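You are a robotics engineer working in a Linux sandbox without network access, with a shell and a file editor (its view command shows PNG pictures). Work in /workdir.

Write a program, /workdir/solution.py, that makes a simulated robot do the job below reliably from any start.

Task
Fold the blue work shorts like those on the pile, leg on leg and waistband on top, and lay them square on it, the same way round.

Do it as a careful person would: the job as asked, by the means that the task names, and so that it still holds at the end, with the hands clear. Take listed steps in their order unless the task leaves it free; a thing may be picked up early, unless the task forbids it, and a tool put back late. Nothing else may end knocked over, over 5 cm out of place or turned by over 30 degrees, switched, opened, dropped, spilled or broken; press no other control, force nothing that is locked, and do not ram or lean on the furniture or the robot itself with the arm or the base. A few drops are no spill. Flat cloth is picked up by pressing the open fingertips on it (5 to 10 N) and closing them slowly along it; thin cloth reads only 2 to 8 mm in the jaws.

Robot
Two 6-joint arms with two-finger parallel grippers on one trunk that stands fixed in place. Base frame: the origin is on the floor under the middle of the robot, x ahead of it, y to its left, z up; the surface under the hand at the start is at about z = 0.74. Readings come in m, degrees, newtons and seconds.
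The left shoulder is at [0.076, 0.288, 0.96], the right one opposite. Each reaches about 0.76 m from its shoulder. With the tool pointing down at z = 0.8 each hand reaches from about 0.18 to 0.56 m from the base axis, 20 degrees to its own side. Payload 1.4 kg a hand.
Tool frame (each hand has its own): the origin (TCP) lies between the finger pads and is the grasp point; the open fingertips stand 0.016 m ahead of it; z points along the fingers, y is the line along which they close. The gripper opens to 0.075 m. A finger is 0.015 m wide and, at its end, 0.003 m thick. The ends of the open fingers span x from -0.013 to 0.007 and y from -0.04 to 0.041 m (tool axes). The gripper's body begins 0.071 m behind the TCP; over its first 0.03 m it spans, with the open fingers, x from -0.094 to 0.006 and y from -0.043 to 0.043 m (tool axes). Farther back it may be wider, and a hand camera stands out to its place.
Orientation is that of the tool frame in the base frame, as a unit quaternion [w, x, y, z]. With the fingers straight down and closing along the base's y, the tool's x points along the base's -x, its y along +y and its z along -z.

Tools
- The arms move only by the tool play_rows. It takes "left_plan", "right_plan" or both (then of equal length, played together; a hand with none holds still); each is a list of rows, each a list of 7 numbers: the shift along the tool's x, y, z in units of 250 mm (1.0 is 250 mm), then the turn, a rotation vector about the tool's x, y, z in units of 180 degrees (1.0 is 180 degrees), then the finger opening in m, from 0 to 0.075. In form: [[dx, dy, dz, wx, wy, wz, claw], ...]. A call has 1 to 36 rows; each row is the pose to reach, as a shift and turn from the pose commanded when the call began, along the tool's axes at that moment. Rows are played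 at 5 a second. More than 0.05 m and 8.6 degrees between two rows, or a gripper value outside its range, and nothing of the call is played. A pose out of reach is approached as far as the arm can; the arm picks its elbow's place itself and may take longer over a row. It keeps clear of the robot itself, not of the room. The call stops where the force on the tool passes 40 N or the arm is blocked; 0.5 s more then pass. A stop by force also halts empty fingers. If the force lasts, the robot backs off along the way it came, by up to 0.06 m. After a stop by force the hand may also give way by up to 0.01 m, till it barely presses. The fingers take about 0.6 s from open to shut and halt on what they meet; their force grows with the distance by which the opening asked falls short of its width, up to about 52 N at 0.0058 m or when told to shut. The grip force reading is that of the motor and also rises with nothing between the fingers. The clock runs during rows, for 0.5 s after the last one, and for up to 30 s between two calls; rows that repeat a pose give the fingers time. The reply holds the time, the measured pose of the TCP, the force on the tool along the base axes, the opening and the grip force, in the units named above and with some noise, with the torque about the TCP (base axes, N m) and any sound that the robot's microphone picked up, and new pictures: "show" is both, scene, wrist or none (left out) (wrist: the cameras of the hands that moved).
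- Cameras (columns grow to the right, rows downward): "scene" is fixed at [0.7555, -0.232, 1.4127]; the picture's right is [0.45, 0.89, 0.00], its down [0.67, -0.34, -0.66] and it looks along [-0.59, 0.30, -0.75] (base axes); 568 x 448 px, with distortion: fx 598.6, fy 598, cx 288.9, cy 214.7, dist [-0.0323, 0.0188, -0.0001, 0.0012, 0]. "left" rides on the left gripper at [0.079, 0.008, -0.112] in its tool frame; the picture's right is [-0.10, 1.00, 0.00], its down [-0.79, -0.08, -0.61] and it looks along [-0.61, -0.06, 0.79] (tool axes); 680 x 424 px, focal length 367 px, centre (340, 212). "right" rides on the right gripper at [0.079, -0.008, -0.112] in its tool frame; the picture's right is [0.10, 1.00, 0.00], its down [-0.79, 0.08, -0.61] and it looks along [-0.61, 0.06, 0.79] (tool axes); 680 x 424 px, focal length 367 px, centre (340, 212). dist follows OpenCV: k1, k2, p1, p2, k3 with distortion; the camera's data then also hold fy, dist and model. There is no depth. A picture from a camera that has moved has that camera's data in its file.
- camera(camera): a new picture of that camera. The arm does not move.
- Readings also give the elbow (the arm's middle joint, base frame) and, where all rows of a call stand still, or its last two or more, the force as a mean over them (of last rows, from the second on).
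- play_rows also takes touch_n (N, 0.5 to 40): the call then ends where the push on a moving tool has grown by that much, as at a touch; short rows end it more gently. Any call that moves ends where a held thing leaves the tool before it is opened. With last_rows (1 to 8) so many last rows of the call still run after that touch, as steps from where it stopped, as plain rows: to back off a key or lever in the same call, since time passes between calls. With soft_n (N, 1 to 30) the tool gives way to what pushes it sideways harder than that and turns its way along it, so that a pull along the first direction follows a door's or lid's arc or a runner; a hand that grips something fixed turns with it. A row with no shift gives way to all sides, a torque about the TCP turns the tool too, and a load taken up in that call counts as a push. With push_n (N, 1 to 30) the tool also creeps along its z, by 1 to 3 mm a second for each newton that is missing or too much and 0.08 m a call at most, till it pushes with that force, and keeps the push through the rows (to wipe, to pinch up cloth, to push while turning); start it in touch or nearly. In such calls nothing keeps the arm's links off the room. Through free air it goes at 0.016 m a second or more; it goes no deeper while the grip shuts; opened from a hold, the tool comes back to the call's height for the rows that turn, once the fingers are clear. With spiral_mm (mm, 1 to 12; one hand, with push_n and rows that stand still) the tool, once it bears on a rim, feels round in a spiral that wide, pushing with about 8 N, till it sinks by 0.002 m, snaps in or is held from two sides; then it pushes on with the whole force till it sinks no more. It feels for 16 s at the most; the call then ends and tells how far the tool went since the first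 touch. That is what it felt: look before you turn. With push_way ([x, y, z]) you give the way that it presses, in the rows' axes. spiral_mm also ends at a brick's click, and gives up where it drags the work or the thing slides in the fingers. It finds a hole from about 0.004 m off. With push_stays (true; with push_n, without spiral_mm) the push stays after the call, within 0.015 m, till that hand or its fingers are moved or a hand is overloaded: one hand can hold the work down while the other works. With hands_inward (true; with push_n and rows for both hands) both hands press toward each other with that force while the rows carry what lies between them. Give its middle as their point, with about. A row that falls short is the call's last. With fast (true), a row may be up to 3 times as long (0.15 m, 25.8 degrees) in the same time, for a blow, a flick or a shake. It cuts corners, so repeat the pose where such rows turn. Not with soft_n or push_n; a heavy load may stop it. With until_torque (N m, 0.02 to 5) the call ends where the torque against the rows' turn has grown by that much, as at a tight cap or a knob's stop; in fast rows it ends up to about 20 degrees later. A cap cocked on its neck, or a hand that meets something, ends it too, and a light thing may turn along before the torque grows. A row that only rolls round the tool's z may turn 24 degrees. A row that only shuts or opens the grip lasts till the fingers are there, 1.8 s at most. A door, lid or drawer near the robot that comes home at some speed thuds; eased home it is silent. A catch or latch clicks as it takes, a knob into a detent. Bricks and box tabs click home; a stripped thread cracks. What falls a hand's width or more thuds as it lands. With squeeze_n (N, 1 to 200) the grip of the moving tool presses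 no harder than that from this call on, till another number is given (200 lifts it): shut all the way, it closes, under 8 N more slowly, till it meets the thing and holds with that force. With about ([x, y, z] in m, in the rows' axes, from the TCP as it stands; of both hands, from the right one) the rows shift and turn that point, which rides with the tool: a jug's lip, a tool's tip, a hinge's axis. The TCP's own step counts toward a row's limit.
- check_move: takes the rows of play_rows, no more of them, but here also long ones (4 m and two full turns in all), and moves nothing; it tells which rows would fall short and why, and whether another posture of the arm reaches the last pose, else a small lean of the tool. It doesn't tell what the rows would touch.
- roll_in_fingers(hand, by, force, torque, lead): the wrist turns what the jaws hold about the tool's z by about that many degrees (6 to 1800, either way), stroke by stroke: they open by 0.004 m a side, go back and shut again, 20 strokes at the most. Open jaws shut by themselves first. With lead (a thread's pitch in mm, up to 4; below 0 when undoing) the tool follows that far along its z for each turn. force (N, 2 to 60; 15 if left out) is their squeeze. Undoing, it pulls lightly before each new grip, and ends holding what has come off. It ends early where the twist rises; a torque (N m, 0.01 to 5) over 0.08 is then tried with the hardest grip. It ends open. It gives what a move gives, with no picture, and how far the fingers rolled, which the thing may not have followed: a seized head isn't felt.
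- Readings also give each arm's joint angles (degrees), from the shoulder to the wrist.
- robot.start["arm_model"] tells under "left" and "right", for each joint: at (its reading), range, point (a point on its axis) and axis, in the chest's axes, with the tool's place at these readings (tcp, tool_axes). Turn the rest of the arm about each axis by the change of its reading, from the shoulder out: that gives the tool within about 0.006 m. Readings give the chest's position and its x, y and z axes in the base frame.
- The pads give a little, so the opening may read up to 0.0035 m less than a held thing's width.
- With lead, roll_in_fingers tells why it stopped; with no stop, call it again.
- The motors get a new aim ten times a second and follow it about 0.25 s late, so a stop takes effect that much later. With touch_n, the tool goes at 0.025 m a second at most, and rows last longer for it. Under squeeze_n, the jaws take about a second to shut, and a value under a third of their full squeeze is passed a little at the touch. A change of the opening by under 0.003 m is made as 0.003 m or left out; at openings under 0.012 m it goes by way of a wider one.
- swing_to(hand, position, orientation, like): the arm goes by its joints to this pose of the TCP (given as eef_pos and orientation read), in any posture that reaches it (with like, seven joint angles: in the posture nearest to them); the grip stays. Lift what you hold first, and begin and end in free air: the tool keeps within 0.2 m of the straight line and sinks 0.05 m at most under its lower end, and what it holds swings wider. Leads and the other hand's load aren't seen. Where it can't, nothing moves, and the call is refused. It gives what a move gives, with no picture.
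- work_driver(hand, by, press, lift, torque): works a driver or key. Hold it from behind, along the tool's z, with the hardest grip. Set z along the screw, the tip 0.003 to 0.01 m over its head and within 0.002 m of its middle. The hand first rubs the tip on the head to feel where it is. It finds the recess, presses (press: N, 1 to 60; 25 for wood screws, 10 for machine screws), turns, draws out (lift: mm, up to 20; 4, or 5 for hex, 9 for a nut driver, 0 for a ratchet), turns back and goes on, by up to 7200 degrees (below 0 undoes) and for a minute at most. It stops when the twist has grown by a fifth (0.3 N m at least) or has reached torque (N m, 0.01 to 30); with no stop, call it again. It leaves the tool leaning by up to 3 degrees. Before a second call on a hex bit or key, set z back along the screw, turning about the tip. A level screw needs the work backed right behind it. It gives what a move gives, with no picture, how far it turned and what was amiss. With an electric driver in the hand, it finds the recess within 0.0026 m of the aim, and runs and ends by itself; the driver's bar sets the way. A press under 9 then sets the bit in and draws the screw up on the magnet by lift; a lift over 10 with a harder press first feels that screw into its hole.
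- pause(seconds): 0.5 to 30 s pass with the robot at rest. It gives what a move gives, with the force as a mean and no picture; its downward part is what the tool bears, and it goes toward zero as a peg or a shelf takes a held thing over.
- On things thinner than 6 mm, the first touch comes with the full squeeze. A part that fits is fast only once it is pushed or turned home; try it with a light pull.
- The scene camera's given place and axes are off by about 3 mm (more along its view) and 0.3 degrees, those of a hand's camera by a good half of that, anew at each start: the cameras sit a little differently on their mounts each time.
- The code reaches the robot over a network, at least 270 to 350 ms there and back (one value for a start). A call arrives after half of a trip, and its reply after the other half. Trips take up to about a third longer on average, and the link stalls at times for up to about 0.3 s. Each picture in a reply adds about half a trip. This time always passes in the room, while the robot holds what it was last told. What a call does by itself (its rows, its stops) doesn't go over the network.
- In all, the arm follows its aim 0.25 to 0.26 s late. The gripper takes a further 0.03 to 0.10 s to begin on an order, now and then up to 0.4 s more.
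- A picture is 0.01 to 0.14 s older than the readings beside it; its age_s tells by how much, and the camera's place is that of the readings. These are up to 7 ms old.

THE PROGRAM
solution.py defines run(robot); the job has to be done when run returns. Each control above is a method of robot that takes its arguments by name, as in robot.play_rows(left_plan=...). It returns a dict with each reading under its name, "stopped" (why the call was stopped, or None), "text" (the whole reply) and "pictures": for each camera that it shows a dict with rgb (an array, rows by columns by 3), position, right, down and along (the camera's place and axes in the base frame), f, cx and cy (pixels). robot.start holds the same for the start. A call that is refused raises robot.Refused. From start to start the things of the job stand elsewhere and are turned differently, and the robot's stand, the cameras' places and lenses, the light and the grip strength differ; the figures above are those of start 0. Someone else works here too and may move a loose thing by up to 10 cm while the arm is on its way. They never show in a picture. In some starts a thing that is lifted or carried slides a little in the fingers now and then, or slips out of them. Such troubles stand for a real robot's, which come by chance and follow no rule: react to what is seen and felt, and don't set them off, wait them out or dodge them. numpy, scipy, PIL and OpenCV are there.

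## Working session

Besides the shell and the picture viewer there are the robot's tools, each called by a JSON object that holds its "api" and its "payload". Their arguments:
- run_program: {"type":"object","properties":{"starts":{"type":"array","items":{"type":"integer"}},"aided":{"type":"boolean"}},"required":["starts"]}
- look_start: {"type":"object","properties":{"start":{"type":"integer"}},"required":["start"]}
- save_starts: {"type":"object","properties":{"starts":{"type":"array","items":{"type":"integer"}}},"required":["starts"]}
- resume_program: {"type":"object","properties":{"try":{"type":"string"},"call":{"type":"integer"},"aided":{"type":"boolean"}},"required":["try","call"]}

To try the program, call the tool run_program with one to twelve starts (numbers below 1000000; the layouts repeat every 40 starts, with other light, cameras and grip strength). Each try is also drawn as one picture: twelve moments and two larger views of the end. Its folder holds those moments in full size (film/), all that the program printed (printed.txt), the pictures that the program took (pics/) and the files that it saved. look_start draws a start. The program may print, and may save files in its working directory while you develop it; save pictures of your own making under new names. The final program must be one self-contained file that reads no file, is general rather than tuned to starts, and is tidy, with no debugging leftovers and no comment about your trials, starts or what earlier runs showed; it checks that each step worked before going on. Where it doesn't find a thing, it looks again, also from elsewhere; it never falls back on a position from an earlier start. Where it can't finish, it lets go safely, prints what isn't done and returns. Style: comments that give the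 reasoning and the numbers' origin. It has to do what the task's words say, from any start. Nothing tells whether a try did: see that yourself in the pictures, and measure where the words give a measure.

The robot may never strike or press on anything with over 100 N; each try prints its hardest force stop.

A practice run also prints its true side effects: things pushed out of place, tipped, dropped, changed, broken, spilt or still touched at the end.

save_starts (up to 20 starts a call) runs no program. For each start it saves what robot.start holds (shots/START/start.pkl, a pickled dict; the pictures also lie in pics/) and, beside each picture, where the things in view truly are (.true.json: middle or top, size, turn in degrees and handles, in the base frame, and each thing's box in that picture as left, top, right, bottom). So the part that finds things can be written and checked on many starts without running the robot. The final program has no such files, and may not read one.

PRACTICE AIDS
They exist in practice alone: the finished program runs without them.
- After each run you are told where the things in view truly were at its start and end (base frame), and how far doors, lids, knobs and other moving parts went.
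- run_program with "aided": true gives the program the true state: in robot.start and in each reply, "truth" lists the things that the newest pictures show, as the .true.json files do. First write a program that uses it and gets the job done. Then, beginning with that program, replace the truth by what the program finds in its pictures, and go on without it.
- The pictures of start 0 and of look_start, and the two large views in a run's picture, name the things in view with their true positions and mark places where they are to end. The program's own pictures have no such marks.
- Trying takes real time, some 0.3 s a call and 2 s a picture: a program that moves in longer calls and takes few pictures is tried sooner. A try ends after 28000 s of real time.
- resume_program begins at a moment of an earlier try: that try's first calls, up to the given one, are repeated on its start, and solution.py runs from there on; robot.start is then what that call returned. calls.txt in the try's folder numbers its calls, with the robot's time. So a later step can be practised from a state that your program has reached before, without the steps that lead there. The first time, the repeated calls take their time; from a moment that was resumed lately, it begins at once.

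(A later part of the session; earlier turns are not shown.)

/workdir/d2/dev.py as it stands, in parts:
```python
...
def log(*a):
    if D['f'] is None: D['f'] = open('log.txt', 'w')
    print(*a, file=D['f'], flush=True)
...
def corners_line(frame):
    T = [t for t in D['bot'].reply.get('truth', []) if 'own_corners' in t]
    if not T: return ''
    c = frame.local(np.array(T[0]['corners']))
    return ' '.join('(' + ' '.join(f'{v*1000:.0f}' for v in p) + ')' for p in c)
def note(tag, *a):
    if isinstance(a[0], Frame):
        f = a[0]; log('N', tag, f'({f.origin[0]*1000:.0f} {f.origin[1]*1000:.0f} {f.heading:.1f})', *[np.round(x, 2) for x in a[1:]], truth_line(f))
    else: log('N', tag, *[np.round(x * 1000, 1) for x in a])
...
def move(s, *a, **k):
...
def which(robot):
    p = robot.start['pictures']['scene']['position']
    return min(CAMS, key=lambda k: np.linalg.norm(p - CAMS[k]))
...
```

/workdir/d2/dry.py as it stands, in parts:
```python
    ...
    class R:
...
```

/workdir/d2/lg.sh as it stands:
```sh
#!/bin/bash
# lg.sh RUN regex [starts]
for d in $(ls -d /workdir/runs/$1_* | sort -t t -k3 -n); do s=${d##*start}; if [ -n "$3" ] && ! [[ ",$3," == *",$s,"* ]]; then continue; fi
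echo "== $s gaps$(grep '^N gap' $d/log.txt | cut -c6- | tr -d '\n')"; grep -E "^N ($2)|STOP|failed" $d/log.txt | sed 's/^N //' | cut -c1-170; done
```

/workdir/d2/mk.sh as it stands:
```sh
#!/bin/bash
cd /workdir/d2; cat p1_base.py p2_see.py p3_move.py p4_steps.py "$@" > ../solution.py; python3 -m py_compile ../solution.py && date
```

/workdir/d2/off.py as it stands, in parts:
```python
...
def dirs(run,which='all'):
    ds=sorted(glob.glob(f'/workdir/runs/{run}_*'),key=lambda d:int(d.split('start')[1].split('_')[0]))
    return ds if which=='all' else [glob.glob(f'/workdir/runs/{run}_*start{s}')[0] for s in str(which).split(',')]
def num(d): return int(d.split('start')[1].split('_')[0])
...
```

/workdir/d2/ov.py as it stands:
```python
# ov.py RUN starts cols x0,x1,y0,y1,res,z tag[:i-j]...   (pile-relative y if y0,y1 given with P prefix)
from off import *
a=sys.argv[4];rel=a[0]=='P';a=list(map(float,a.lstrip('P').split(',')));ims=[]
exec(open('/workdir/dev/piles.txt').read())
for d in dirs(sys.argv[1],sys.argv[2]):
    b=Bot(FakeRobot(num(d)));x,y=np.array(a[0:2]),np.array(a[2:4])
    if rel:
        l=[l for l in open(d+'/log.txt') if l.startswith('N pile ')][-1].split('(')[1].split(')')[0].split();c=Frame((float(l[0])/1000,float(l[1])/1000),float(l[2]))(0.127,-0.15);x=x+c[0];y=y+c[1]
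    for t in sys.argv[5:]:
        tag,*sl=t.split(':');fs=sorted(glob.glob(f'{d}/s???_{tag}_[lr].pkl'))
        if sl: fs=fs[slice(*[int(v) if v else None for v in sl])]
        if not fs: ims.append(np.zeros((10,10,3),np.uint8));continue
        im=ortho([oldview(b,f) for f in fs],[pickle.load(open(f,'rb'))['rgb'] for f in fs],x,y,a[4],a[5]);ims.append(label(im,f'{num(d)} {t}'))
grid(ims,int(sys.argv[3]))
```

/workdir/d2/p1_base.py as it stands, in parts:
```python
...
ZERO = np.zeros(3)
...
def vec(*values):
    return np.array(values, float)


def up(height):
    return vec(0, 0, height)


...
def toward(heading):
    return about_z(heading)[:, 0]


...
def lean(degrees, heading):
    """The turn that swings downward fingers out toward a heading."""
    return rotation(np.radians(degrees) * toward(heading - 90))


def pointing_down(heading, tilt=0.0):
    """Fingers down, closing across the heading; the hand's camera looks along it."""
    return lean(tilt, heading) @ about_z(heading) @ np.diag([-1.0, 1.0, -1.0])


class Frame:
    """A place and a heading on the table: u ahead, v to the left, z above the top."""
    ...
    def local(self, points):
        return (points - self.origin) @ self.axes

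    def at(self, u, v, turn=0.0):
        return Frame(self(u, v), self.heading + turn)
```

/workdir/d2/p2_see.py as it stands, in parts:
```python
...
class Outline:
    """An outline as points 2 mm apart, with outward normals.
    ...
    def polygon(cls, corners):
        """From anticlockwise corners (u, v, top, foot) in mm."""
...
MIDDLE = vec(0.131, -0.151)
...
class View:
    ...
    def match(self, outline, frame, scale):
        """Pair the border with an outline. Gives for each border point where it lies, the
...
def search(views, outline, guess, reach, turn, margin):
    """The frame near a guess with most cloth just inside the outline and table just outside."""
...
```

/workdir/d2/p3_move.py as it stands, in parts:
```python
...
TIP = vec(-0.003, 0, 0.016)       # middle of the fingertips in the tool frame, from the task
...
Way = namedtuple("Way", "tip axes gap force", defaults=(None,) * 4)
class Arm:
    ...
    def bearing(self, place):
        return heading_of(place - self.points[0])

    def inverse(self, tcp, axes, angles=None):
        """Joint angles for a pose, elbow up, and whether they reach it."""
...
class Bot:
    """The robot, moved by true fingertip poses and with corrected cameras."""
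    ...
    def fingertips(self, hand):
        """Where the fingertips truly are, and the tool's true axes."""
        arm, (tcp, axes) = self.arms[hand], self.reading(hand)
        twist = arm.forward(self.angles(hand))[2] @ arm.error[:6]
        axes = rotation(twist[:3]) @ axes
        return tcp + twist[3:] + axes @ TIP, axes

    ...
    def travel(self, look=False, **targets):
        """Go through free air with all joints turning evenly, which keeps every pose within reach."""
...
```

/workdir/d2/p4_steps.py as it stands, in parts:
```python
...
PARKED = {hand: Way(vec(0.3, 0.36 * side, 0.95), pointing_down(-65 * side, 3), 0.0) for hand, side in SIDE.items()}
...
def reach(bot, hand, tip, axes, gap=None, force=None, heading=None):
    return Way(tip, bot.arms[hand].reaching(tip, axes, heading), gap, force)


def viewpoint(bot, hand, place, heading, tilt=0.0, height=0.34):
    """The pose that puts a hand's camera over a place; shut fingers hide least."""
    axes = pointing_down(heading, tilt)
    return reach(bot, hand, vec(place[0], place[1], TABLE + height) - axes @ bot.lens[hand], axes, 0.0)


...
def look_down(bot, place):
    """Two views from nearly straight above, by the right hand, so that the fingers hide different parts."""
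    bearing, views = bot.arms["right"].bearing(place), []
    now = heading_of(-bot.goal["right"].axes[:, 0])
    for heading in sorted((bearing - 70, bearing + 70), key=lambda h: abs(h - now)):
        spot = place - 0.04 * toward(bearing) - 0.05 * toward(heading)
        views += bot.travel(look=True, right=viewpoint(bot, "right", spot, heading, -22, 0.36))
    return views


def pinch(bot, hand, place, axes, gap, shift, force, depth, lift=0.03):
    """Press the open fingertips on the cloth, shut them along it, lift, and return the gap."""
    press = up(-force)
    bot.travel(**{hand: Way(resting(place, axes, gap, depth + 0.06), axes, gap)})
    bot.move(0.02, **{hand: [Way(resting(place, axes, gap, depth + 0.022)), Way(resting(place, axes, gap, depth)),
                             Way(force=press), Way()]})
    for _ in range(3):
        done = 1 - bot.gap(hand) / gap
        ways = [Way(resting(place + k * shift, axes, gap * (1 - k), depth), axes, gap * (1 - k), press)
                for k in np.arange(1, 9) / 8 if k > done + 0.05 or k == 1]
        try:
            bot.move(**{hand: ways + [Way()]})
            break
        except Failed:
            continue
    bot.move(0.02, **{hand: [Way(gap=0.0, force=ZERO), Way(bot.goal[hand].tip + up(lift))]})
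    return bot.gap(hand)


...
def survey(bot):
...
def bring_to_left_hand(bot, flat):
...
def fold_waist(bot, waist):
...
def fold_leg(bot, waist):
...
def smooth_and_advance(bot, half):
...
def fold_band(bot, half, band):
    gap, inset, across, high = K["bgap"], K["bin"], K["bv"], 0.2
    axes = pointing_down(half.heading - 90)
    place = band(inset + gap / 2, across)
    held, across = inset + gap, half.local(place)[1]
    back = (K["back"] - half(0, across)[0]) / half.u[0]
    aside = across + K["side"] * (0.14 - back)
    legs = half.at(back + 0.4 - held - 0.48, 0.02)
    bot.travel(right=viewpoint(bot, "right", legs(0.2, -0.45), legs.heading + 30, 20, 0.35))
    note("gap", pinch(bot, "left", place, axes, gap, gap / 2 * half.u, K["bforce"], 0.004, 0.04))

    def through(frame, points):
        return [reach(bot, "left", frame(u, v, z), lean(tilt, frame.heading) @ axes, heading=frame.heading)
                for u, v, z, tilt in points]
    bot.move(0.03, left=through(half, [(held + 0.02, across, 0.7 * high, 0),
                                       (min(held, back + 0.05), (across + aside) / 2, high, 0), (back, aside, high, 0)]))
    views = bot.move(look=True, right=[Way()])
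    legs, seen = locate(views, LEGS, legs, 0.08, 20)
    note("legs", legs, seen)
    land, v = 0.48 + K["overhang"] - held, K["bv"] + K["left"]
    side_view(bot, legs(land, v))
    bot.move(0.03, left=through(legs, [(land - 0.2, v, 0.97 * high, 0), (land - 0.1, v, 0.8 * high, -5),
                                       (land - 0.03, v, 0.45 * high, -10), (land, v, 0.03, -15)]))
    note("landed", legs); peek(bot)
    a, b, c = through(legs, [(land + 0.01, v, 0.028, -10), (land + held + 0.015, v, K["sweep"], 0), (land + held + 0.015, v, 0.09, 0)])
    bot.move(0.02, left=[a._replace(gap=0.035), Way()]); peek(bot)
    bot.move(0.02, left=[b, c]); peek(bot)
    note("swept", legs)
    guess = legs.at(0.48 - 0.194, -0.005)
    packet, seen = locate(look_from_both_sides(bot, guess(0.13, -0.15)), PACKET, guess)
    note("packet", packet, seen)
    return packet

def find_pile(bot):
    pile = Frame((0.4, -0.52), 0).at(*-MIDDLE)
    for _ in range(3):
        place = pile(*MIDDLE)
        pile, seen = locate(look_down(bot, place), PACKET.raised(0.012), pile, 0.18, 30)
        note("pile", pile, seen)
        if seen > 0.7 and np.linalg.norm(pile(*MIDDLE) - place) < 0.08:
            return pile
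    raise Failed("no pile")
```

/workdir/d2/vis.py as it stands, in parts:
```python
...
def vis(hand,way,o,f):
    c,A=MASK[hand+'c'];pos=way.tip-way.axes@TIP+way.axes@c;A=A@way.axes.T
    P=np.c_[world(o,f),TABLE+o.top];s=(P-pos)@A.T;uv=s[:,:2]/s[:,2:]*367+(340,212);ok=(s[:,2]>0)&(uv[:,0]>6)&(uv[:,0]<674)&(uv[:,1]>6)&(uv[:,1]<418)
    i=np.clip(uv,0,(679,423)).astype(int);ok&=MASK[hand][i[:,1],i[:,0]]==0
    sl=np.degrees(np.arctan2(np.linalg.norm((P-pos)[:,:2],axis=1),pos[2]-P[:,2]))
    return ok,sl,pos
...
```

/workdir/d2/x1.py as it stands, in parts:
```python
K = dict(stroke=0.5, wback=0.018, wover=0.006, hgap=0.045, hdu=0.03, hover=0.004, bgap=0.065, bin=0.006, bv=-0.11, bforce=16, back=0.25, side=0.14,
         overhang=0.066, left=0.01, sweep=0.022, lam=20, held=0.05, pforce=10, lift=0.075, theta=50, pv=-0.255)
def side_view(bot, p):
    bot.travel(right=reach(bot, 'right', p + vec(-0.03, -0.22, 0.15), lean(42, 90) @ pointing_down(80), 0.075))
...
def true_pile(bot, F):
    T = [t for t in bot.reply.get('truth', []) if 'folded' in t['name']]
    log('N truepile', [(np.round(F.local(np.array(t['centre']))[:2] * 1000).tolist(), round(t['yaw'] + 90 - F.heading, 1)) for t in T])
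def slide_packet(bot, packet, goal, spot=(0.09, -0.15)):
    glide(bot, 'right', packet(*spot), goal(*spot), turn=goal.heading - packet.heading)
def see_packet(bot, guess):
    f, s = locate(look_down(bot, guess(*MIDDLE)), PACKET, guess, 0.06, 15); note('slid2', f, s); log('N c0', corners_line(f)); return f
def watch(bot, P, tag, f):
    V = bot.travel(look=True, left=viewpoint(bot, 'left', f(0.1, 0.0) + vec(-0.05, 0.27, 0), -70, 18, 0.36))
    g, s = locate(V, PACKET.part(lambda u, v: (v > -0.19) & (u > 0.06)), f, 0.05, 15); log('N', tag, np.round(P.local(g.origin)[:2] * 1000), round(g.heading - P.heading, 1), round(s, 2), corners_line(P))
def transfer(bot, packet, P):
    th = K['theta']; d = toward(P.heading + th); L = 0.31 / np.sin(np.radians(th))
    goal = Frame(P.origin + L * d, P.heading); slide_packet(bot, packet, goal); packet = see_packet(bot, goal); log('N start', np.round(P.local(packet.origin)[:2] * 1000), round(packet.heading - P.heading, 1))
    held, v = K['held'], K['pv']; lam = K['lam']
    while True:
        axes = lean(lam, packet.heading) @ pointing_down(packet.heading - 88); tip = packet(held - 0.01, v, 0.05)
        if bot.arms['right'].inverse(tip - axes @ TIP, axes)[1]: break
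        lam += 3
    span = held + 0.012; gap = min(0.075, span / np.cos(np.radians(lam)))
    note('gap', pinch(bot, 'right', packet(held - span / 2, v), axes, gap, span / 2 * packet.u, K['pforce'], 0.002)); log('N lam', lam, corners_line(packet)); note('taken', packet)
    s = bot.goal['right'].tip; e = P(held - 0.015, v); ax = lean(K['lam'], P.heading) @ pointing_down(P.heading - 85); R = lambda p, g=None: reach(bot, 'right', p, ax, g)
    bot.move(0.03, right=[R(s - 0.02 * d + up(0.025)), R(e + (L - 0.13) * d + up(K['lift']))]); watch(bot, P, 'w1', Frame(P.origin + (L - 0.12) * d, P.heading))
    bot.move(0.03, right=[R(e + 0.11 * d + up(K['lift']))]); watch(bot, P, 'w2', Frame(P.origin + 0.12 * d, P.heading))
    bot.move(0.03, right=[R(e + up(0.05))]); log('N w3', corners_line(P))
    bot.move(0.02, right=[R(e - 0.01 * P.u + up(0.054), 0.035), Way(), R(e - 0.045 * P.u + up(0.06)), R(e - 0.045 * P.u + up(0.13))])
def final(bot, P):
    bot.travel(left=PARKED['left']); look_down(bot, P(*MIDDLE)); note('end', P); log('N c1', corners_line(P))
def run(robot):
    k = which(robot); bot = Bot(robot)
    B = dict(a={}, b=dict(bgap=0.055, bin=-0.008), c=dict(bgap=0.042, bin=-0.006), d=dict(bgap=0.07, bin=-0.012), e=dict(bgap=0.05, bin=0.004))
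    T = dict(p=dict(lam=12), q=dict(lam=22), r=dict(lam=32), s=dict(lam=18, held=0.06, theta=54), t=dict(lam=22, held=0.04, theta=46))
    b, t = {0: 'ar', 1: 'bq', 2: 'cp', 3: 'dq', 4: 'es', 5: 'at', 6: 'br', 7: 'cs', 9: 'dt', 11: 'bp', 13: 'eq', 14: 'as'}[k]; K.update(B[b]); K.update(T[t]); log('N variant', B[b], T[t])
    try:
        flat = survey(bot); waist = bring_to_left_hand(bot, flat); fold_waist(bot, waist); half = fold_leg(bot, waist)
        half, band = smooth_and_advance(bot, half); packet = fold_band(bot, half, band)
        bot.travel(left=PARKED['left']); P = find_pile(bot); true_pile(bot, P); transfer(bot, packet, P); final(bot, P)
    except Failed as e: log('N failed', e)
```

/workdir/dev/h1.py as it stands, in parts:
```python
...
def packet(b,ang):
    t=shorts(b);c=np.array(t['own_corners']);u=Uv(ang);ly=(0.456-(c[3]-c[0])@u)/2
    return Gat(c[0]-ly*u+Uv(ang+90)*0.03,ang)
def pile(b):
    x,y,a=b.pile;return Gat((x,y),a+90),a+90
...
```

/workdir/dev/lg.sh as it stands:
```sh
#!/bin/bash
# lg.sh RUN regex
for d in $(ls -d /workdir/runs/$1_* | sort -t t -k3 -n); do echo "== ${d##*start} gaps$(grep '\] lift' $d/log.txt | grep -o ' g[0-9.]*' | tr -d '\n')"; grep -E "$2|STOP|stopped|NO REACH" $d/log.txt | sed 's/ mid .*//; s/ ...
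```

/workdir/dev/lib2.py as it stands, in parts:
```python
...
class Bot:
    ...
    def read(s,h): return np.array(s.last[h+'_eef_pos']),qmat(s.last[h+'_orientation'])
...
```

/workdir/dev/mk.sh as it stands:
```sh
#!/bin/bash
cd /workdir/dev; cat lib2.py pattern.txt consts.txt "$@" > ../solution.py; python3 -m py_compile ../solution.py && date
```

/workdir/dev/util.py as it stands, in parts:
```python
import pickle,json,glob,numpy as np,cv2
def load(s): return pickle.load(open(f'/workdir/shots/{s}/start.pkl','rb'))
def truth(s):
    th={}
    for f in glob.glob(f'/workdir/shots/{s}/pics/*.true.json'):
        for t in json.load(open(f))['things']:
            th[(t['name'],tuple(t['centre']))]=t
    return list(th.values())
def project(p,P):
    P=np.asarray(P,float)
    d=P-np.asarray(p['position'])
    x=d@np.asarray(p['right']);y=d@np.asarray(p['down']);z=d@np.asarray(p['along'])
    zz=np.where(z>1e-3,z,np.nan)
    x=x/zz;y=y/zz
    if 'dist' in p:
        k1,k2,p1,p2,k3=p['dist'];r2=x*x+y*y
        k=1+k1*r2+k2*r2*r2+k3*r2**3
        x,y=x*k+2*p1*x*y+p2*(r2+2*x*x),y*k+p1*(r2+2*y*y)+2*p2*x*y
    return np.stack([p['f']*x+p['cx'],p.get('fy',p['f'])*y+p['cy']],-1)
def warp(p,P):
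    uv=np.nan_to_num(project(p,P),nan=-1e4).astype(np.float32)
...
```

View /workdir/pics/m.jpg

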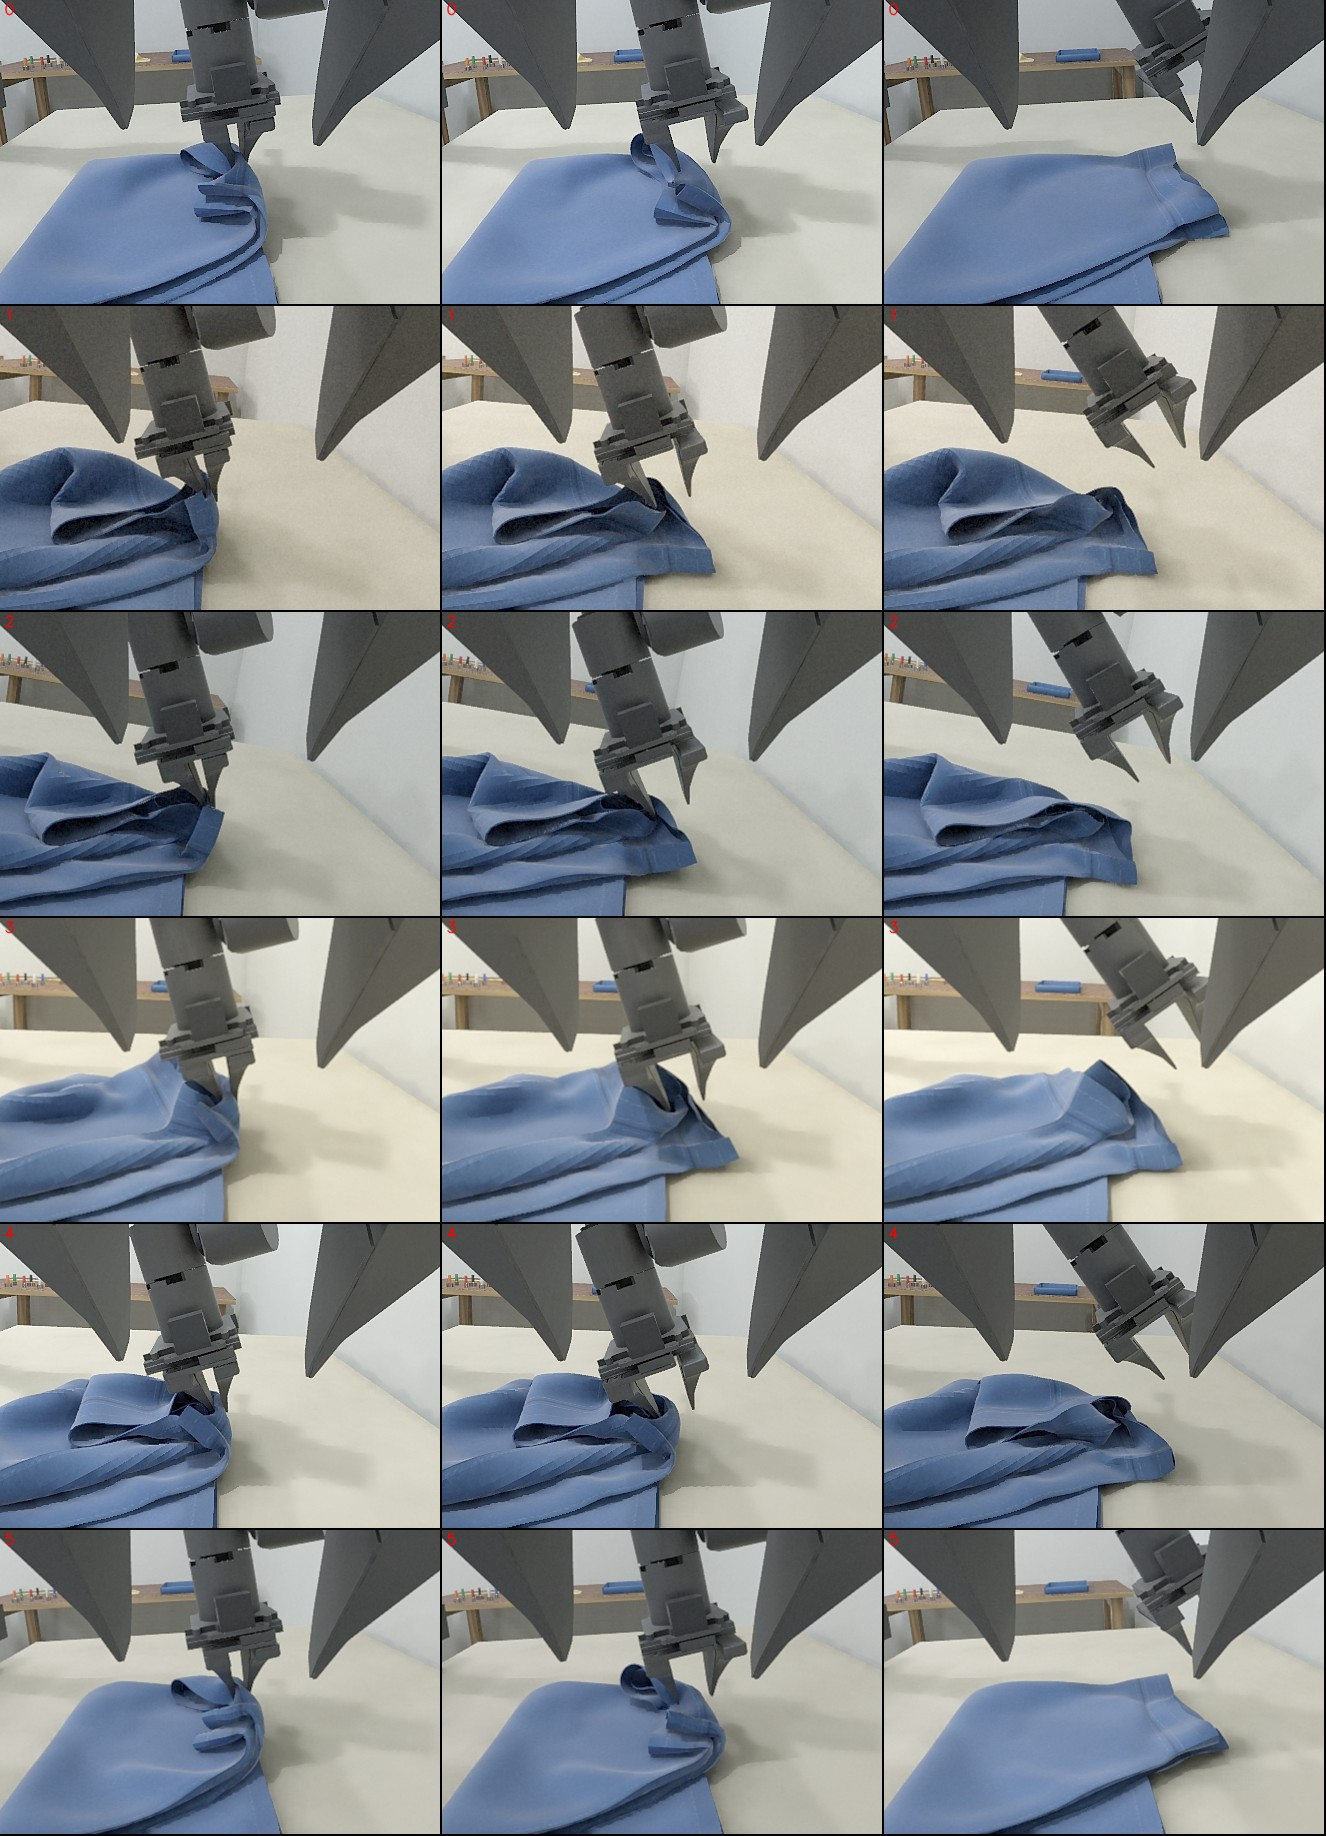

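```bash
cd /workdir/d2; ./lg.sh 014 'pile|truepile|start|c0|lam|w1|w2|w3|c1' 0,5,9,14,13,7 | grep -v STOP | sed -E 's/^(pile [^H]*)HR.*/\1/' | cut -c1-135; grep "transfer/pinch" /workdir/runs/014_start9/log.txt | cut -c1-140;  python3 ov.py 014 0,5,9,14 4 P-0.24,0.24,-0.24,0.24,0.0012,0.035 final
```

```text
== 0 gaps 4.6 4.4 8.2 7.6
pile (342 -383 -13.2) 0.84 
truepile [([143.0, -154.0], np.float64(2.2)), ([126.0, -146.0], np.float64(-0.8))]
c0 (184 -314 2) (266 -6 13) (4 3 13) (-8 -273 14)
start [250. 324.] 5.0
lam 32 (48 -287 18) (221 -296 2) (262 18 15) (-1 -8 14)
w1 [155. 163.] 9.5 0.41 (370 -90 2) (425 223 15) (162 204 14) (211 -69 61)
w2 [57. -6.] 13.7 0.41 (287 -189 31) (327 104 19) (67 87 10) (114 -189 64)
w3 (226 -261 35) (271 38 38) (6 22 39) (49 -266 43)
c1 (226 -261 35) (270 36 41) (6 22 39) (25 -254 46)
== 5 gaps 6.6 3.5 12.1 2.3
pile (216 -450 15.4) 0.87 
truepile [([128.0, -161.0], np.float64(-0.4)), ([111.0, -152.0], np.float64(-2.4))]
c0 (-8 -277 14) (187 -315 3) (257 4 18) (-2 3 11)
start [301. 324.] -0.1
lam 22 (31 -288 8) (201 -309 3) (255 7 19) (-6 -5 11)
w1 [204. 189.] 6.7 0.95 (224 -54 68) (404 -96 2) (468 220 13) (204 215 12)
w2 [92. 64.] 3.1 0.68 (100 -184 72) (295 -204 28) (356 89 17) (93 88 9)
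w3 (28 -256 45) (231 -276 29) (290 24 24) (25 22 33)
c1 (20 -249 47) (231 -277 29) (290 25 22) (26 23 33)
== 7 gaps 4.6 3.5 3.2 4.2
pile (279 -353 -0.3) 0.76 
truepile [([134.0, -147.0], np.float64(1.3)), ([114.0, -151.0], np.float64(-0.7))]
c0 (194 -314 2) (254 -88 18) (14 15 11) (-4 -265 8)
start [216. 331.] 0.9
lam 18 (223 -301 2) (257 -72 18) (6 4 11) (51 -277 10)
w1 [118. 179.] 3.7 0.64 (198 -68 52) (360 -82 2) (372 155 24) (119 192 10)
w2 [50. 70.] 4.9 0.73 (108 -169 80) (294 -175 39) (303 54 39) (48 89 8)
w3 (48 -252 53) (236 -256 47) (203 19 31) (-6 22 41)
c1 (31 -244 50) (236 -256 47) (203 19 31) (-6 22 41)
== 9 gaps 6.1 3.5 9.0 6.7
pile (273 -359 -1.4) 0.78 
truepile [([132.0, -150.0], np.float64(1.4)), ([112.0, -151.0], np.float64(-1.6))]
c0 (-10 -275 12) (187 -315 2) (260 1 19) (1 4 6)
start [289. 322.] 3.9
lam 22 (35 -293 14) (209 -306 2) (259 7 12) (-5 -4 6)
w1 [183. 196.] 3.1 0.95 (231 -74 57) (391 -96 2) (447 218 12) (182 206 6)
w2 [62. 70.] -0.1 0.73 (81 -185 97) (271 -217 38) (324 88 14) (64 78 5)
w3 (6 -262 74) (205 -282 34) (255 19 46) (-10 15 38)
c1 (-3 -265 54) (205 -283 34) (255 19 46) (-10 16 38)
== 13 gaps 6.1 3.8 8.6 8.0
pile (268 -354 0.3) 0.73 
truepile [([132.0, -153.0], np.float64(0.7)), ([112.0, -156.0], np.float64(-2.3))]
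c0 (184 -321 2) (248 -98 14) (17 9 5) (-7 -270 14)
start [250. 327.] 3.1
lam 22 (201 -316 2) (252 -92 14) (14 3 5) (32 -284 17)
w1 [147. 202.] -8.6 0.64 (356 -108 2) (416 117 14) (176 210 5) (203 -68 68)
w2 [86. 68.] -7.1 0.55 (266 -211 32) (304 14 32) (78 93 3) (87 -169 94)
w3 (202 -290 34) (204 -15 44) (9 20 35) (28 -271 50)
c1 (202 -290 34) (204 -15 44) (9 20 35) (6 -257 49)
== 14 gaps 4.8 2.1 7.8 6.9
pile (276 -304 13.9) 0.71 
pile (277 -301 14.9) 0.78 
truepile [([140.0, -152.0], np.float64(2.1)), ([122.0, -143.0], np.float64(-0.9))]
c0 (-0 -274 13) (211 -302 2) (245 11 20) (-1 6 18)
start [210. 326.] 0.7
lam 18 (67 -287 12) (242 -287 2) (245 25 11) (-3 -4 18)
w1 [123. 167.] 13.0 0.91 (191 -61 87) (374 -78 2) (375 231 12) (127 191 18)
w2 [49. 77.] 6.8 0.77 (109 -172 89) (303 -173 12) (302 121 19) (58 91 17)
w3 (48 -257 65) (253 -252 33) (250 45 34) (1 17 48)
c1 (33 -256 57) (254 -252 32) (250 45 35) (1 17 48)
[166.0|1233] transfer/pinch |r [ 596 -293 810] e[ 1 5 -3] F[ 5 -1 -1] g56.3 q[-6 46 79 34 85 85]
[168.4|1246] transfer/pinch |r [ 588 -298 747] e[-7 0 -5] F[ 0 -1 13] g56.0 q[-6 52 83 26 86 85]
STOP transfer/pinch a move was stopped: stopped in row 4 (right hand): the force on the tool passed its limit at 40 N (the readings are from
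[170.0|1268] transfer/pinch |r [ 584 -295 745] e[0 0 0] F[0 0 1] g28.2 q[-6 54 79 31 84 85]
STOP transfer/pinch a move was stopped: stopped in row 3 (right hand): the force on the tool passed its limit at 40 N (the readings are from
[171.4|1288] transfer/pinch |r [ 594 -295 746] e[0 0 0] F[0 0 1] g11.8 q[-6 55 78 30 84 85]
[173.1|1313] transfer/pinch |r [ 613 -297 740] e[-9 0 -2] F[-5 0 14] g7.4 q[-6 59 71 32 85 85]
[174.9|1340] transfer/pinch |r [ 616 -297 760] e[ -6 0 -12] F[ 1 0 -2] g6.7 q[-6 57 72 33 85 85]
```

View /workdir/pics/m.jpg

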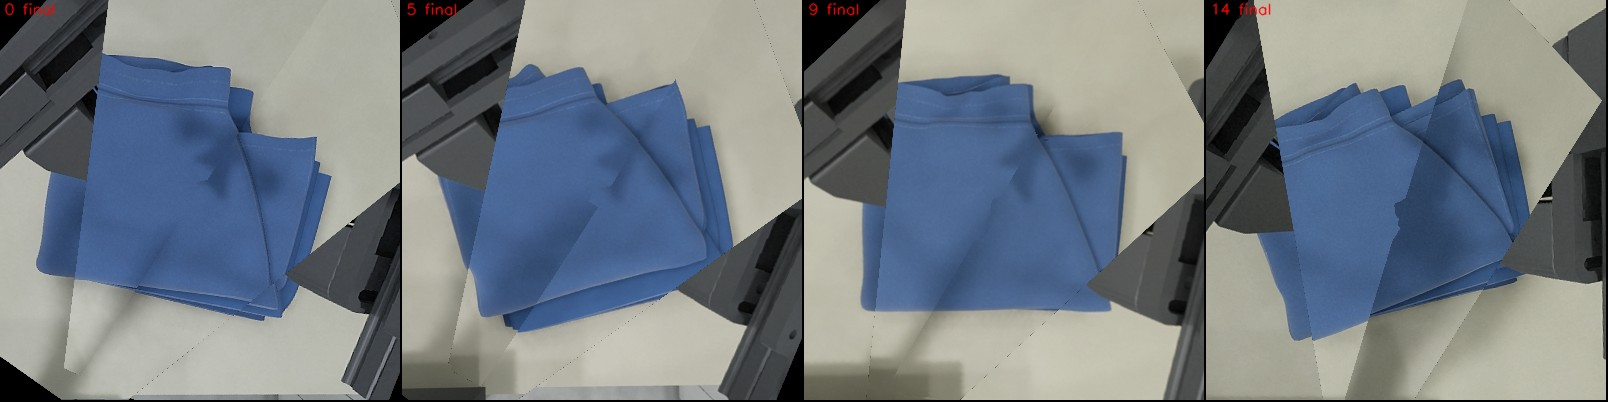

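```bash
cd /workdir/d2; cat > t6.py <<'E'
from off import *
import re
def T(l): return np.array([list(map(float,m.split())) for m in re.findall(r'\(([-\d ]+)\)',l)])
for run in sys.argv[1:]:
  for d in dirs(run):
    L=open(d+'/log.txt').read().split('\n');ix=[i for i,l in enumerate(L) if 'fold_band/pinch' in l and l[0]=='[']
    if len(ix)<4: continue
    band=[l for l in L if l.startswith('N band')][-1];m=re.match(r'N band \(([-\d]+) ([-\d]+) ([-\d.]+)\)',band);F=Frame((int(m[1])/1000,int(m[2])/1000),float(m[3]));tb=T(band[band.index('HR'):])
    legs=[l for l in L if l.startswith('N legs')][-1];tl=T(legs[legs.index('HR'):])
    p=[np.array(re.search(r'\|l \[([-\d ]+)\]',L[i])[1].split(),float)/1000 for i in (ix[1],ix[-2])];f=re.search(r'F\[([-\d ]+)\] g([\d.]+)',L[ix[-2]])
    a,b,c=[F.local(T(L[i+1])/1000)*1000 for i in (ix[1],ix[-2],ix[-1])]
    g0=float(re.search(r' g([\d.]+)',L[ix[1]])[1]);u0,u1=[F.local(x)[0]*1000 for x in p]
    print(run,f'{num(d):2d} edgeL {tb[2,0]:3.0f} R {tb[3,0]:3.0f} N {tb[4,0]:3.0f} | near {u0-g0/2:3.0f} far {u0+g0/2:3.0f} end {u1:3.0f} z {p[0][2]*1000-740:.0f} hem {b[0,0]-a[0,0]:4.0f} F {f[1]} g {f[2]} | dW L {b[2,0]-a[2,0]:3.0f} R {b[3,0]-a[3,0]:3.0f} | lift WL {c[2,2]:.0f} WR {c[3,2]:.0f} | up WL {tl[2,2]:.0f} WR {tl[3,2]:.0f} NW {tl[4,1]-tl[3,1]:.0f}')
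E
python3 t6.py 013 014
```

```text
013  0 edgeL  13 R   1 N   4 | near   8 far  78 end  57 z -1 hem  -10 F -4 0 13 g 8.6 | dW L   4 R  10 | lift WL 52 WR 13 | up WL 201 WR 157 NW 142
013  2 edgeL   0 R  -8 N  -4 | near  10 far  79 end  53 z 4 hem   -7 F -3 0 18 g 10.4 | dW L   2 R   1 | lift WL 52 WR 15 | up WL 199 WR 159 NW 127
013  3 edgeL  12 R   2 N   9 | near  10 far  79 end  55 z 3 hem   -9 F -3 0 14 g 8.4 | dW L  11 R  14 | lift WL 48 WR 16 | up WL 200 WR 166 NW 132
013  4 edgeL  13 R   2 N   5 | near   8 far  77 end  55 z 2 hem  -11 F -3 1 15 g 11.1 | dW L   7 R   3 | lift WL 49 WR 9 | up WL 204 WR 145 NW 141
013  5 edgeL   5 R  -3 N   4 | near   9 far  78 end  54 z 1 hem   -5 F -4 1 17 g 10.1 | dW L   8 R   3 | lift WL 41 WR 13 | up WL 192 WR 150 NW 131
013  6 edgeL  16 R   0 N   6 | near   7 far  77 end  55 z 0 hem   -8 F -3 1 15 g 7.6 | dW L   6 R  18 | lift WL 54 WR 17 | up WL 203 WR 164 NW 132
013  7 edgeL  -3 R  -7 N  -4 | near   9 far  79 end  55 z 0 hem   -7 F -3 0 16 g 8.6 | dW L   0 R   1 | lift WL 44 WR 23 | up WL 196 WR 174 NW 105
013  9 edgeL   8 R  -3 N   1 | near   6 far  76 end  52 z -1 hem   -9 F -4 0 14 g 11.2 | dW L   5 R   3 | lift WL 55 WR 9 | up WL 207 WR 155 NW 142
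013 11 edgeL   3 R  -1 N   3 | near   8 far  78 end  53 z 3 hem   -2 F -2 -3 15 g 11.1 | dW L   6 R  -1 | lift WL 58 WR 28 | up WL 207 WR 178 NW 98
013 13 edgeL   6 R  -4 N   4 | near   8 far  78 end  56 z 0 hem   -7 F -4 0 15 g 11.2 | dW L   6 R   5 | lift WL 49 WR 9 | up WL 200 WR 153 NW 136
014  0 edgeL  14 R   1 N   7 | near   5 far  70 end  48 z -1 hem   -4 F -3 0 15 g 8.6 | dW L   1 R   4 | lift WL 64 WR 37 | up WL 220 WR 195 NW 123
014  1 edgeL   7 R   3 N   4 | near  -9 far  46 end  38 z 2 hem    0 F -3 -2 16 g 7.6 | dW L   1 R  -3 | lift WL 64 WR 28 | up WL 209 WR 153 NW 41
014  2 edgeL  -0 R  -9 N  -1 | near  -7 far  34 end  25 z 4 hem    0 F -3 0 18 g 3.8 | dW L  -4 R  -3 | lift WL 46 WR 19 | up WL 184 WR 132 NW 33
014  3 edgeL  18 R   3 N   8 | near -11 far  59 end  43 z 2 hem   -1 F -1 -2 16 g 10.7 | dW L   4 R   2 | lift WL 63 WR 28 | up WL 213 WR 154 NW 56
014  4 edgeL  11 R   2 N   4 | near   3 far  53 end  36 z 1 hem   -1 F -3 -1 19 g 10.2 | dW L  -2 R  -5 | lift WL 54 WR 21 | up WL 205 WR 143 NW 63
014  5 edgeL   5 R  -0 N   8 | near   6 far  71 end  49 z 2 hem   -1 F -4 -2 16 g 13.3 | dW L   7 R   3 | lift WL 48 WR 14 | up WL 203 WR 168 NW 100
014  6 edgeL  15 R  -2 N   9 | near  -9 far  46 end  33 z 0 hem    0 F -4 -1 17 g 10.7 | dW L   4 R   2 | lift WL 61 WR 33 | up WL 208 WR 158 NW 42
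014  7 edgeL  -3 R  -9 N  -4 | near  -7 far  35 end  23 z 0 hem    0 F -3 0 18 g 6.4 | dW L  -2 R  -2 | lift WL 46 WR 15 | up WL 193 WR 137 NW 42
014  9 edgeL   8 R  -2 N   4 | near -13 far  57 end  40 z -1 hem   -1 F -3 -1 14 g 9.9 | dW L   3 R   3 | lift WL 71 WR 38 | up WL 222 WR 198 NW 88
014 11 edgeL   3 R   1 N   3 | near  -8 far  47 end  36 z 2 hem    0 F -3 0 17 g 7.2 | dW L   1 R  -2 | lift WL 52 WR 19 | up WL 205 WR 142 NW 47
014 13 edgeL   7 R  -3 N   9 | near   2 far  52 end  33 z 1 hem   -3 F -2 0 15 g 9.9 | dW L  -3 R  -3 | lift WL 60 WR 31 | up WL 209 WR 158 NW 48
014 14 edgeL  -4 R  -3 N  -0 | near   4 far  69 end  51 z 3 hem    2 F -5 -2 18 g 8.4 | dW L  10 R   2 | lift WL 73 WR 44 | up WL 224 WR 196 NW 108
```

```bash
cd /workdir/d2; cat > t7.py <<'E'
from off import *
import re
def T(l): return np.array([list(map(float,m.split())) for m in re.findall(r'\(([-\d ]+)\)',l)])
for run in sys.argv[1:]:
  for d in dirs(run):
    L=open(d+'/log.txt').read().split('\n');ix=[i for i,l in enumerate(L) if re.search(r'\] (fold_band \|l|f2b|rel2)',l)]
    if run!='012': ix=ix[1:]
    if len(ix)<2: continue
    pos=lambda i:np.array(re.search(r'\[([-\d ]+)\] e\[',L[i])[1].split(),float)
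    p=pos(ix[0]);a=T(L[ix[0]+1])-p*(1,1,0)-(0,0,740);b=T(L[ix[-1]+1])-p*(1,1,0)-(0,0,740);q=re.search(r'q\[([-\d ]+)\]',L[ix[0]])[1].split();q=list(map(int,q))
    f=lambda x:'('+' '.join(f'{v:4.0f}' for v in x)+')'
    if run=='014' and num(d) not in (0,5,9,14): continue
    print(run,f'{num(d):2d} x {p[0]:.0f} z {p[2]-740:.0f} lean {180-q[1]-q[2]-q[3]:3d} hem {a[0,0]:3.0f} WL',f(a[2]),'WR',f(a[3]),'N',f(a[4]),'-> WR',f(b[3,[0,2]]),'N',f(b[4,[0,2]]))
E
python3 t7.py 012 013 014
```

```text
012  0 x 496 z 31 lean  -1 hem   8 WL ( -34  -64   67) WR ( -41  -54   35) N ( -67   66   37) -> WR (  76   28) N (  86   20)
012  2 x 624 z 29 lean  24 hem  21 WL ( -45  -60   41) WR ( -50  -59   23) N ( -91   54   29) -> WR (  55   39) N (  69   29)
012  3 x 584 z 28 lean  20 hem   8 WL ( -39  -51   51) WR ( -46  -53   24) N ( -65   67   31) -> WR (  68   38) N (  91   26)
012  5 x 501 z 30 lean   2 hem  10 WL ( -34  -51   67) WR ( -44  -50   36) N ( -69   69   35) -> WR (  73   33) N (  84   24)
012  6 x 563 z 27 lean  15 hem -38 WL ( -36  -48   52) WR ( -43  -55   35) N ( -52  -21   35) -> WR ( -40   34) N ( -47   30)
012  7 x 635 z 26 lean  23 hem -37 WL ( -49  -66   48) WR ( -61  -49   28) N ( -99   10   36) -> WR (  22   41) N (  45   30)
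012 11 x 506 z 31 lean   5 hem  10 WL ( -28  -47   60) WR ( -49  -25   46) N ( -90   -3   35) -> WR (  19   55) N ( -49   43)
012 13 x 479 z 30 lean  -6 hem  17 WL ( -37  -66   60) WR ( -45  -78   29) N ( -46   81   46) -> WR (  73   25) N (  96   29)
013  0 x 507 z 31 lean   4 hem  72 WL ( -19  -85   48) WR ( -20  -85   21) N ( -71   53   42) -> WR (  85   64) N (  67   25)
013  2 x 481 z 31 lean   8 hem  50 WL ( -59  -62   44) WR ( -59  -71   21) N ( -65   76   25) -> WR ( -34   37) N ( -24   53)
013  3 x 467 z 27 lean  -7 hem  82 WL ( -20  -72   48) WR ( -24  -82   24) N ( -60   74   30) -> WR (  -6   30) N (  28   71)
013  4 x 462 z 30 lean   2 hem  87 WL ( -32  -61   46) WR ( -41  -74   21) N ( -54   87   33) -> WR ( -17   29) N (  -9   63)
013  5 x 501 z 27 lean  15 hem  49 WL ( -46  -55   34) WR ( -54  -76   22) N ( -53   71   20) -> WR (  13   33) N (  45   46)
013  6 x 473 z 31 lean   3 hem  79 WL ( -30  -75   50) WR ( -28  -82   24) N ( -61   73   25) -> WR (  -5   29) N ( -35   44)
013  7 x 485 z 33 lean  -8 hem  77 WL ( -46  -73   41) WR ( -47  -72   24) N ( -87   50   31) -> WR (  72   35) N (  63   25)
013  9 x 475 z 30 lean   8 hem  65 WL ( -43  -58   45) WR ( -46  -72   22) N ( -54   87   32) -> WR ( -26   28) N ( -25   51)
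013 11 x 484 z 31 lean  -5 hem  75 WL ( -35  -65   47) WR ( -43  -76   27) N ( -78   51   24) -> WR (  71   38) N (  74   29)
013 13 x 475 z 31 lean   4 hem  32 WL ( -46  -63   45) WR ( -52  -75   22) N ( -54   83   28) -> WR ( -31   27) N ( -15   55)
014  0 x 551 z 28 lean   9 hem  10 WL ( -38  -72   53) WR ( -43  -66   30) N ( -60   61   30) -> WR (  80   27) N (  82   25)
014  5 x 558 z 32 lean   9 hem   9 WL ( -40  -57   42) WR ( -49  -71   24) N ( -75   45   27) -> WR (  74   32) N (  73   27)
014  9 x 582 z 29 lean  14 hem -11 WL ( -33  -58   61) WR ( -49  -58   42) N ( -82   28   37) -> WR (  55   28) N (  64   31)
014 14 x 550 z 29 lean   3 hem  18 WL ( -47  -52   62) WR ( -56  -66   38) N ( -82   56   32) -> WR (  50   28) N (  44   30)
```

```bash
cd /workdir/d2; cat > t4.py <<'E'
from vis import *
import itertools
res=[];O=Outline.polygon(vec((-15,15,40,40),(-15,-320,40,40),(200,-325,40,40),(280,-190,40,40),(280,15,40,40)))
piles=[Frame((x,y),a+90).at(-0.131,0.155) for x,y,a in ((0.446,-0.565,-101),(0.333,-0.494,-89),(0.425,-0.629,-88),(0.452,-0.412,-73),(0.66,-0.18,-90),(0.55,-0.3,-80))]
for a,bb,c,t,z in itertools.product((0.0,0.05),(-0.08,-0.04,0.0,0.05,0.1),(70,90),(-10,-22),(0.36,0.43)):
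    sc=[];ms=[]
    for P in piles:
        place=P(*MIDDLE);br=b.arms['right'].bearing(place);best=np.full(len(O.points),99.)
        for hd in (br-c,br+c):
            try: w=viewpoint(b,'right',place-a*toward(br)-bb*toward(hd),hd,t,z)
            except Failed: continue
            ok,sl,pos=vis('right',w,O,P);best=np.where(ok,np.minimum(best,sl),best)
        sc.append((best<99).mean());ms.append(best[best<99].mean() if sc[-1] else 99)
    res.append((round(np.mean(sc),2),a,bb,c,t,z,np.round(sc,2),np.round(ms)))
for r in sorted(res,key=lambda r:-r[0])[:12]: print(*r)
E
python3 t4.py
```

```text
0.96 0.05 0.1 70 -22 0.43 [1.   0.97 0.94 0.99 0.83 1.  ] [22. 20. 21. 21. 28. 23.]
0.93 0.05 0.1 90 -22 0.43 [0.96 0.86 0.9  0.89 0.95 1.  ] [19. 19. 19. 19. 22. 19.]
0.92 0.05 0.1 70 -22 0.36 [0.93 0.92 0.89 0.92 0.91 0.96] [24. 23. 23. 23. 32. 26.]
0.89 0.0 0.1 70 -22 0.43 [0.99 0.96 0.88 0.95 0.63 0.97] [25. 20. 24. 21. 39. 25.]
0.89 0.0 0.1 90 -22 0.43 [0.98 0.88 0.89 0.9  0.7  1.  ] [18. 18. 19. 18. 27. 19.]
0.89 0.05 0.0 90 -10 0.43 [0.91 0.87 0.85 0.88 0.88 0.93] [25. 25. 25. 25. 30. 26.]
0.88 0.0 0.0 90 -10 0.43 [0.93 0.88 0.89 0.91 0.7  0.95] [25. 24. 26. 25. 32. 26.]
0.85 0.05 -0.08 90 -22 0.43 [0.89 0.83 0.83 0.85 0.79 0.9 ] [21. 21. 22. 21. 29. 22.]
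0.84 0.05 0.0 90 -10 0.36 [0.85 0.82 0.8  0.83 0.9  0.88] [29. 29. 28. 29. 32. 29.]
0.83 0.0 0.05 70 -22 0.43 [0.9  0.86 0.87 0.87 0.55 0.91] [27. 25. 29. 26. 40. 28.]
0.83 0.0 0.1 70 -10 0.43 [0.86 0.8  0.92 0.84 0.64 0.89] [31. 28. 32. 29. 42. 31.]
0.83 0.05 0.05 70 -22 0.43 [0.83 0.8  0.83 0.81 0.84 0.88] [26. 25. 26. 25. 35. 27.]
```

```bash
cd /workdir/d2; python3 - <<'E'
s=open('p4_steps.py').read()
s=s.replace("""        spot = place - 0.04 * toward(bearing) - 0.05 * toward(heading)
        views += bot.travel(look=True, right=viewpoint(bot, "right", spot, heading, -22, 0.36))""","""        spot = place - 0.05 * toward(bearing) - 0.1 * toward(heading)
        views += bot.travel(look=True, right=viewpoint(bot, "right", spot, heading, -22, 0.43))""")
s=s.replace("def pinch(bot, hand, place, axes, gap, shift, force, depth, lift=0.03):","def pinch(bot, hand, place, axes, gap, shift, force, depth, lift=0.03, drive=ZERO):")
s=s.replace("axes, gap * (1 - k), press)\n","axes, gap * (1 - k), press + drive)\n")
s=s.replace("""K["bforce"], 0.004, 0.04))""","""K["bforce"], 0.004, 0.04, K["drive"] * half.u))""")
s=s.replace("side_view(bot, legs(land, v))","side_view(bot, legs(land, v)); z0, z1 = K['sweep']")
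s=s.replace("(land - 0.03, v, 0.45 * high, -10), (land, v, 0.03, -15)]))","(land - 0.03, v, 0.45 * high, -10), (land, v, z0, -15)]))")
s=s.replace("""[(land + 0.01, v, 0.028, -10), (land + held + 0.015, v, K["sweep"], 0),""","""[(land + 0.01, v, z0 - 0.002, -10), (land + held + 0.015, v, z1, 0),""")
s=s.replace("""            return pile
    raise""","""            return Frame(pile(0.135, -0.153), pile.heading + 1).at(*-MIDDLE)
    raise""")
open('p4_steps.py','w').write(s)
s=open('x1.py').read()
a=s.index("def transfer");s=s[:a]+'''def transfer(bot, packet, P):
    th = K['theta']; d = toward(P.heading + th); L = 0.305 / np.sin(np.radians(th))
    goal = Frame(P.origin + L * d, P.heading); way = goal.origin - packet.origin
    slide_packet(bot, packet, Frame(goal.origin + 0.016 * way / np.linalg.norm(way), P.heading)); packet = see_packet(bot, goal); log('N start', np.round(P.local(packet.origin)[:2] * 1000), round(packet.heading - P.heading, 1))
    span, v, lam, out = K['span'], K['pv'], K['lam'], K['out']
    while True:
        axes = lean(lam, packet.heading) @ pointing_down(packet.heading - 88); tip = packet(span / 2, v, 0.06)
        if bot.arms['right'].inverse(tip - axes @ TIP, axes)[1]: break
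        lam += 3
    gap = min(0.075, span / np.cos(np.radians(lam))); span = gap * np.cos(np.radians(lam))
    note('gap', pinch(bot, 'right', packet(span / 2 - out, v), axes, gap, K['shift'] * span / 2 * packet.u, K['pforce'], 0.002)); log('N lam', lam, np.round(packet.local(bot.fingertips('right')[0]) * 1000), corners_line(packet)); note('taken', packet)
    s = bot.goal['right'].tip; e = P(0.025, v - 0.02); ax = lean(15, P.heading) @ pointing_down(P.heading - 85); R = lambda p, g=None: reach(bot, 'right', p, ax, g)
    bot.move(0.03, right=[R(s - 0.02 * d + up(0.025)), R(e + (L - 0.13) * d + up(K['lift'])), R(e + 0.11 * d + up(K['lift']))]); watch(bot, P, 'w2', Frame(P.origin + 0.12 * d, P.heading))
    bot.move(0.03, right=[R(e + up(0.05))]); log('N w3', corners_line(P))
    bot.move(0.02, right=[R(e - 0.01 * P.u + up(0.054), 0.035), Way(), R(e - 0.045 * P.u + up(0.06)), R(e - 0.045 * P.u + up(0.13))])
def final(bot, P):
    bot.travel(left=PARKED['left']); look_down(bot, P(*MIDDLE)); note('end', P); log('N c1', corners_line(P))
def run(robot):
    k = which(robot); bot = Bot(robot)
    G = {'1': dict(bin=0.01, bgap=0.07), '2': dict(bin=0.012, bgap=0.075), '3': dict(bin=0.022, bgap=0.07)}
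    S = dict(a=dict(sweep=(0.03, 0.026)), b=dict(sweep=(0.03, 0.045)), c=dict(sweep=(0.04, 0.036)))
    T = dict(p=dict(span=0.05), q=dict(span=0.065), r=dict(span=0.06, shift=0, pforce=7), s=dict(span=0.06, out=0.0, pforce=14))
    g, s, t, dr = {0: '1aq0', 1: '2ap6', 2: '3ar0', 3: '1bs6', 4: '2bq0', 5: '3bp6', 6: '1cr6', 7: '2cs0', 9: '3cq6', 11: '1ap6', 13: '2ar0', 14: '3as0'}[k]
    K.update(G[g]); K.update(S[s]); K.update(T[t]); K['drive'] = int(dr); log('N variant', g, s, t, dr)
    try:
        flat = survey(bot); waist = bring_to_left_hand(bot, flat); fold_waist(bot, waist); half = fold_leg(bot, waist)
        half, band = smooth_and_advance(bot, half); packet = fold_band(bot, half, band)
        bot.travel(left=PARKED['left']); P = find_pile(bot); true_pile(bot, P); transfer(bot, packet, P); final(bot, P)
    except Failed as e: log('N failed', e)
'''
s=s.replace("lam=20, held=0.05, pforce=10, lift=0.075, theta=50, pv=-0.255","lam=10, span=0.055, out=0.007, shift=-1, pforce=10, lift=0.075, theta=46, pv=-0.255")
s=s.replace("[(np.round(F.local(np.array(t['centre']))[:2] * 1000).tolist(), round(t['yaw'] + 90 - F.heading, 1)) for t in T]","*[np.round(np.r_[F.local(np.array(t['centre']))[:2] * 1000, t['yaw'] + 90 - F.heading], 1) for t in T]")
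open('x1.py','w').write(s)
E
./mk.sh dev.py x1.py; python3 dry.py 0,1,2,3,4,5,6,7,9,11,13,14 2>&1 | cut -c1-200 | tr '\n' ' '
```

```text
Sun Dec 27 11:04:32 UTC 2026
start 0   clock 188 [] start 1   clock 191 [] start 2   clock 186 [] start 3   clock 195 [] start 4   clock 185 [] start 5   clock 185 [] start 6   clock 185 [] start 7   clock 186 [] start 9   clock 185 [] start 11   clock 185 [] start 13   clock 186 [] start 14   clock 189 [] 
```

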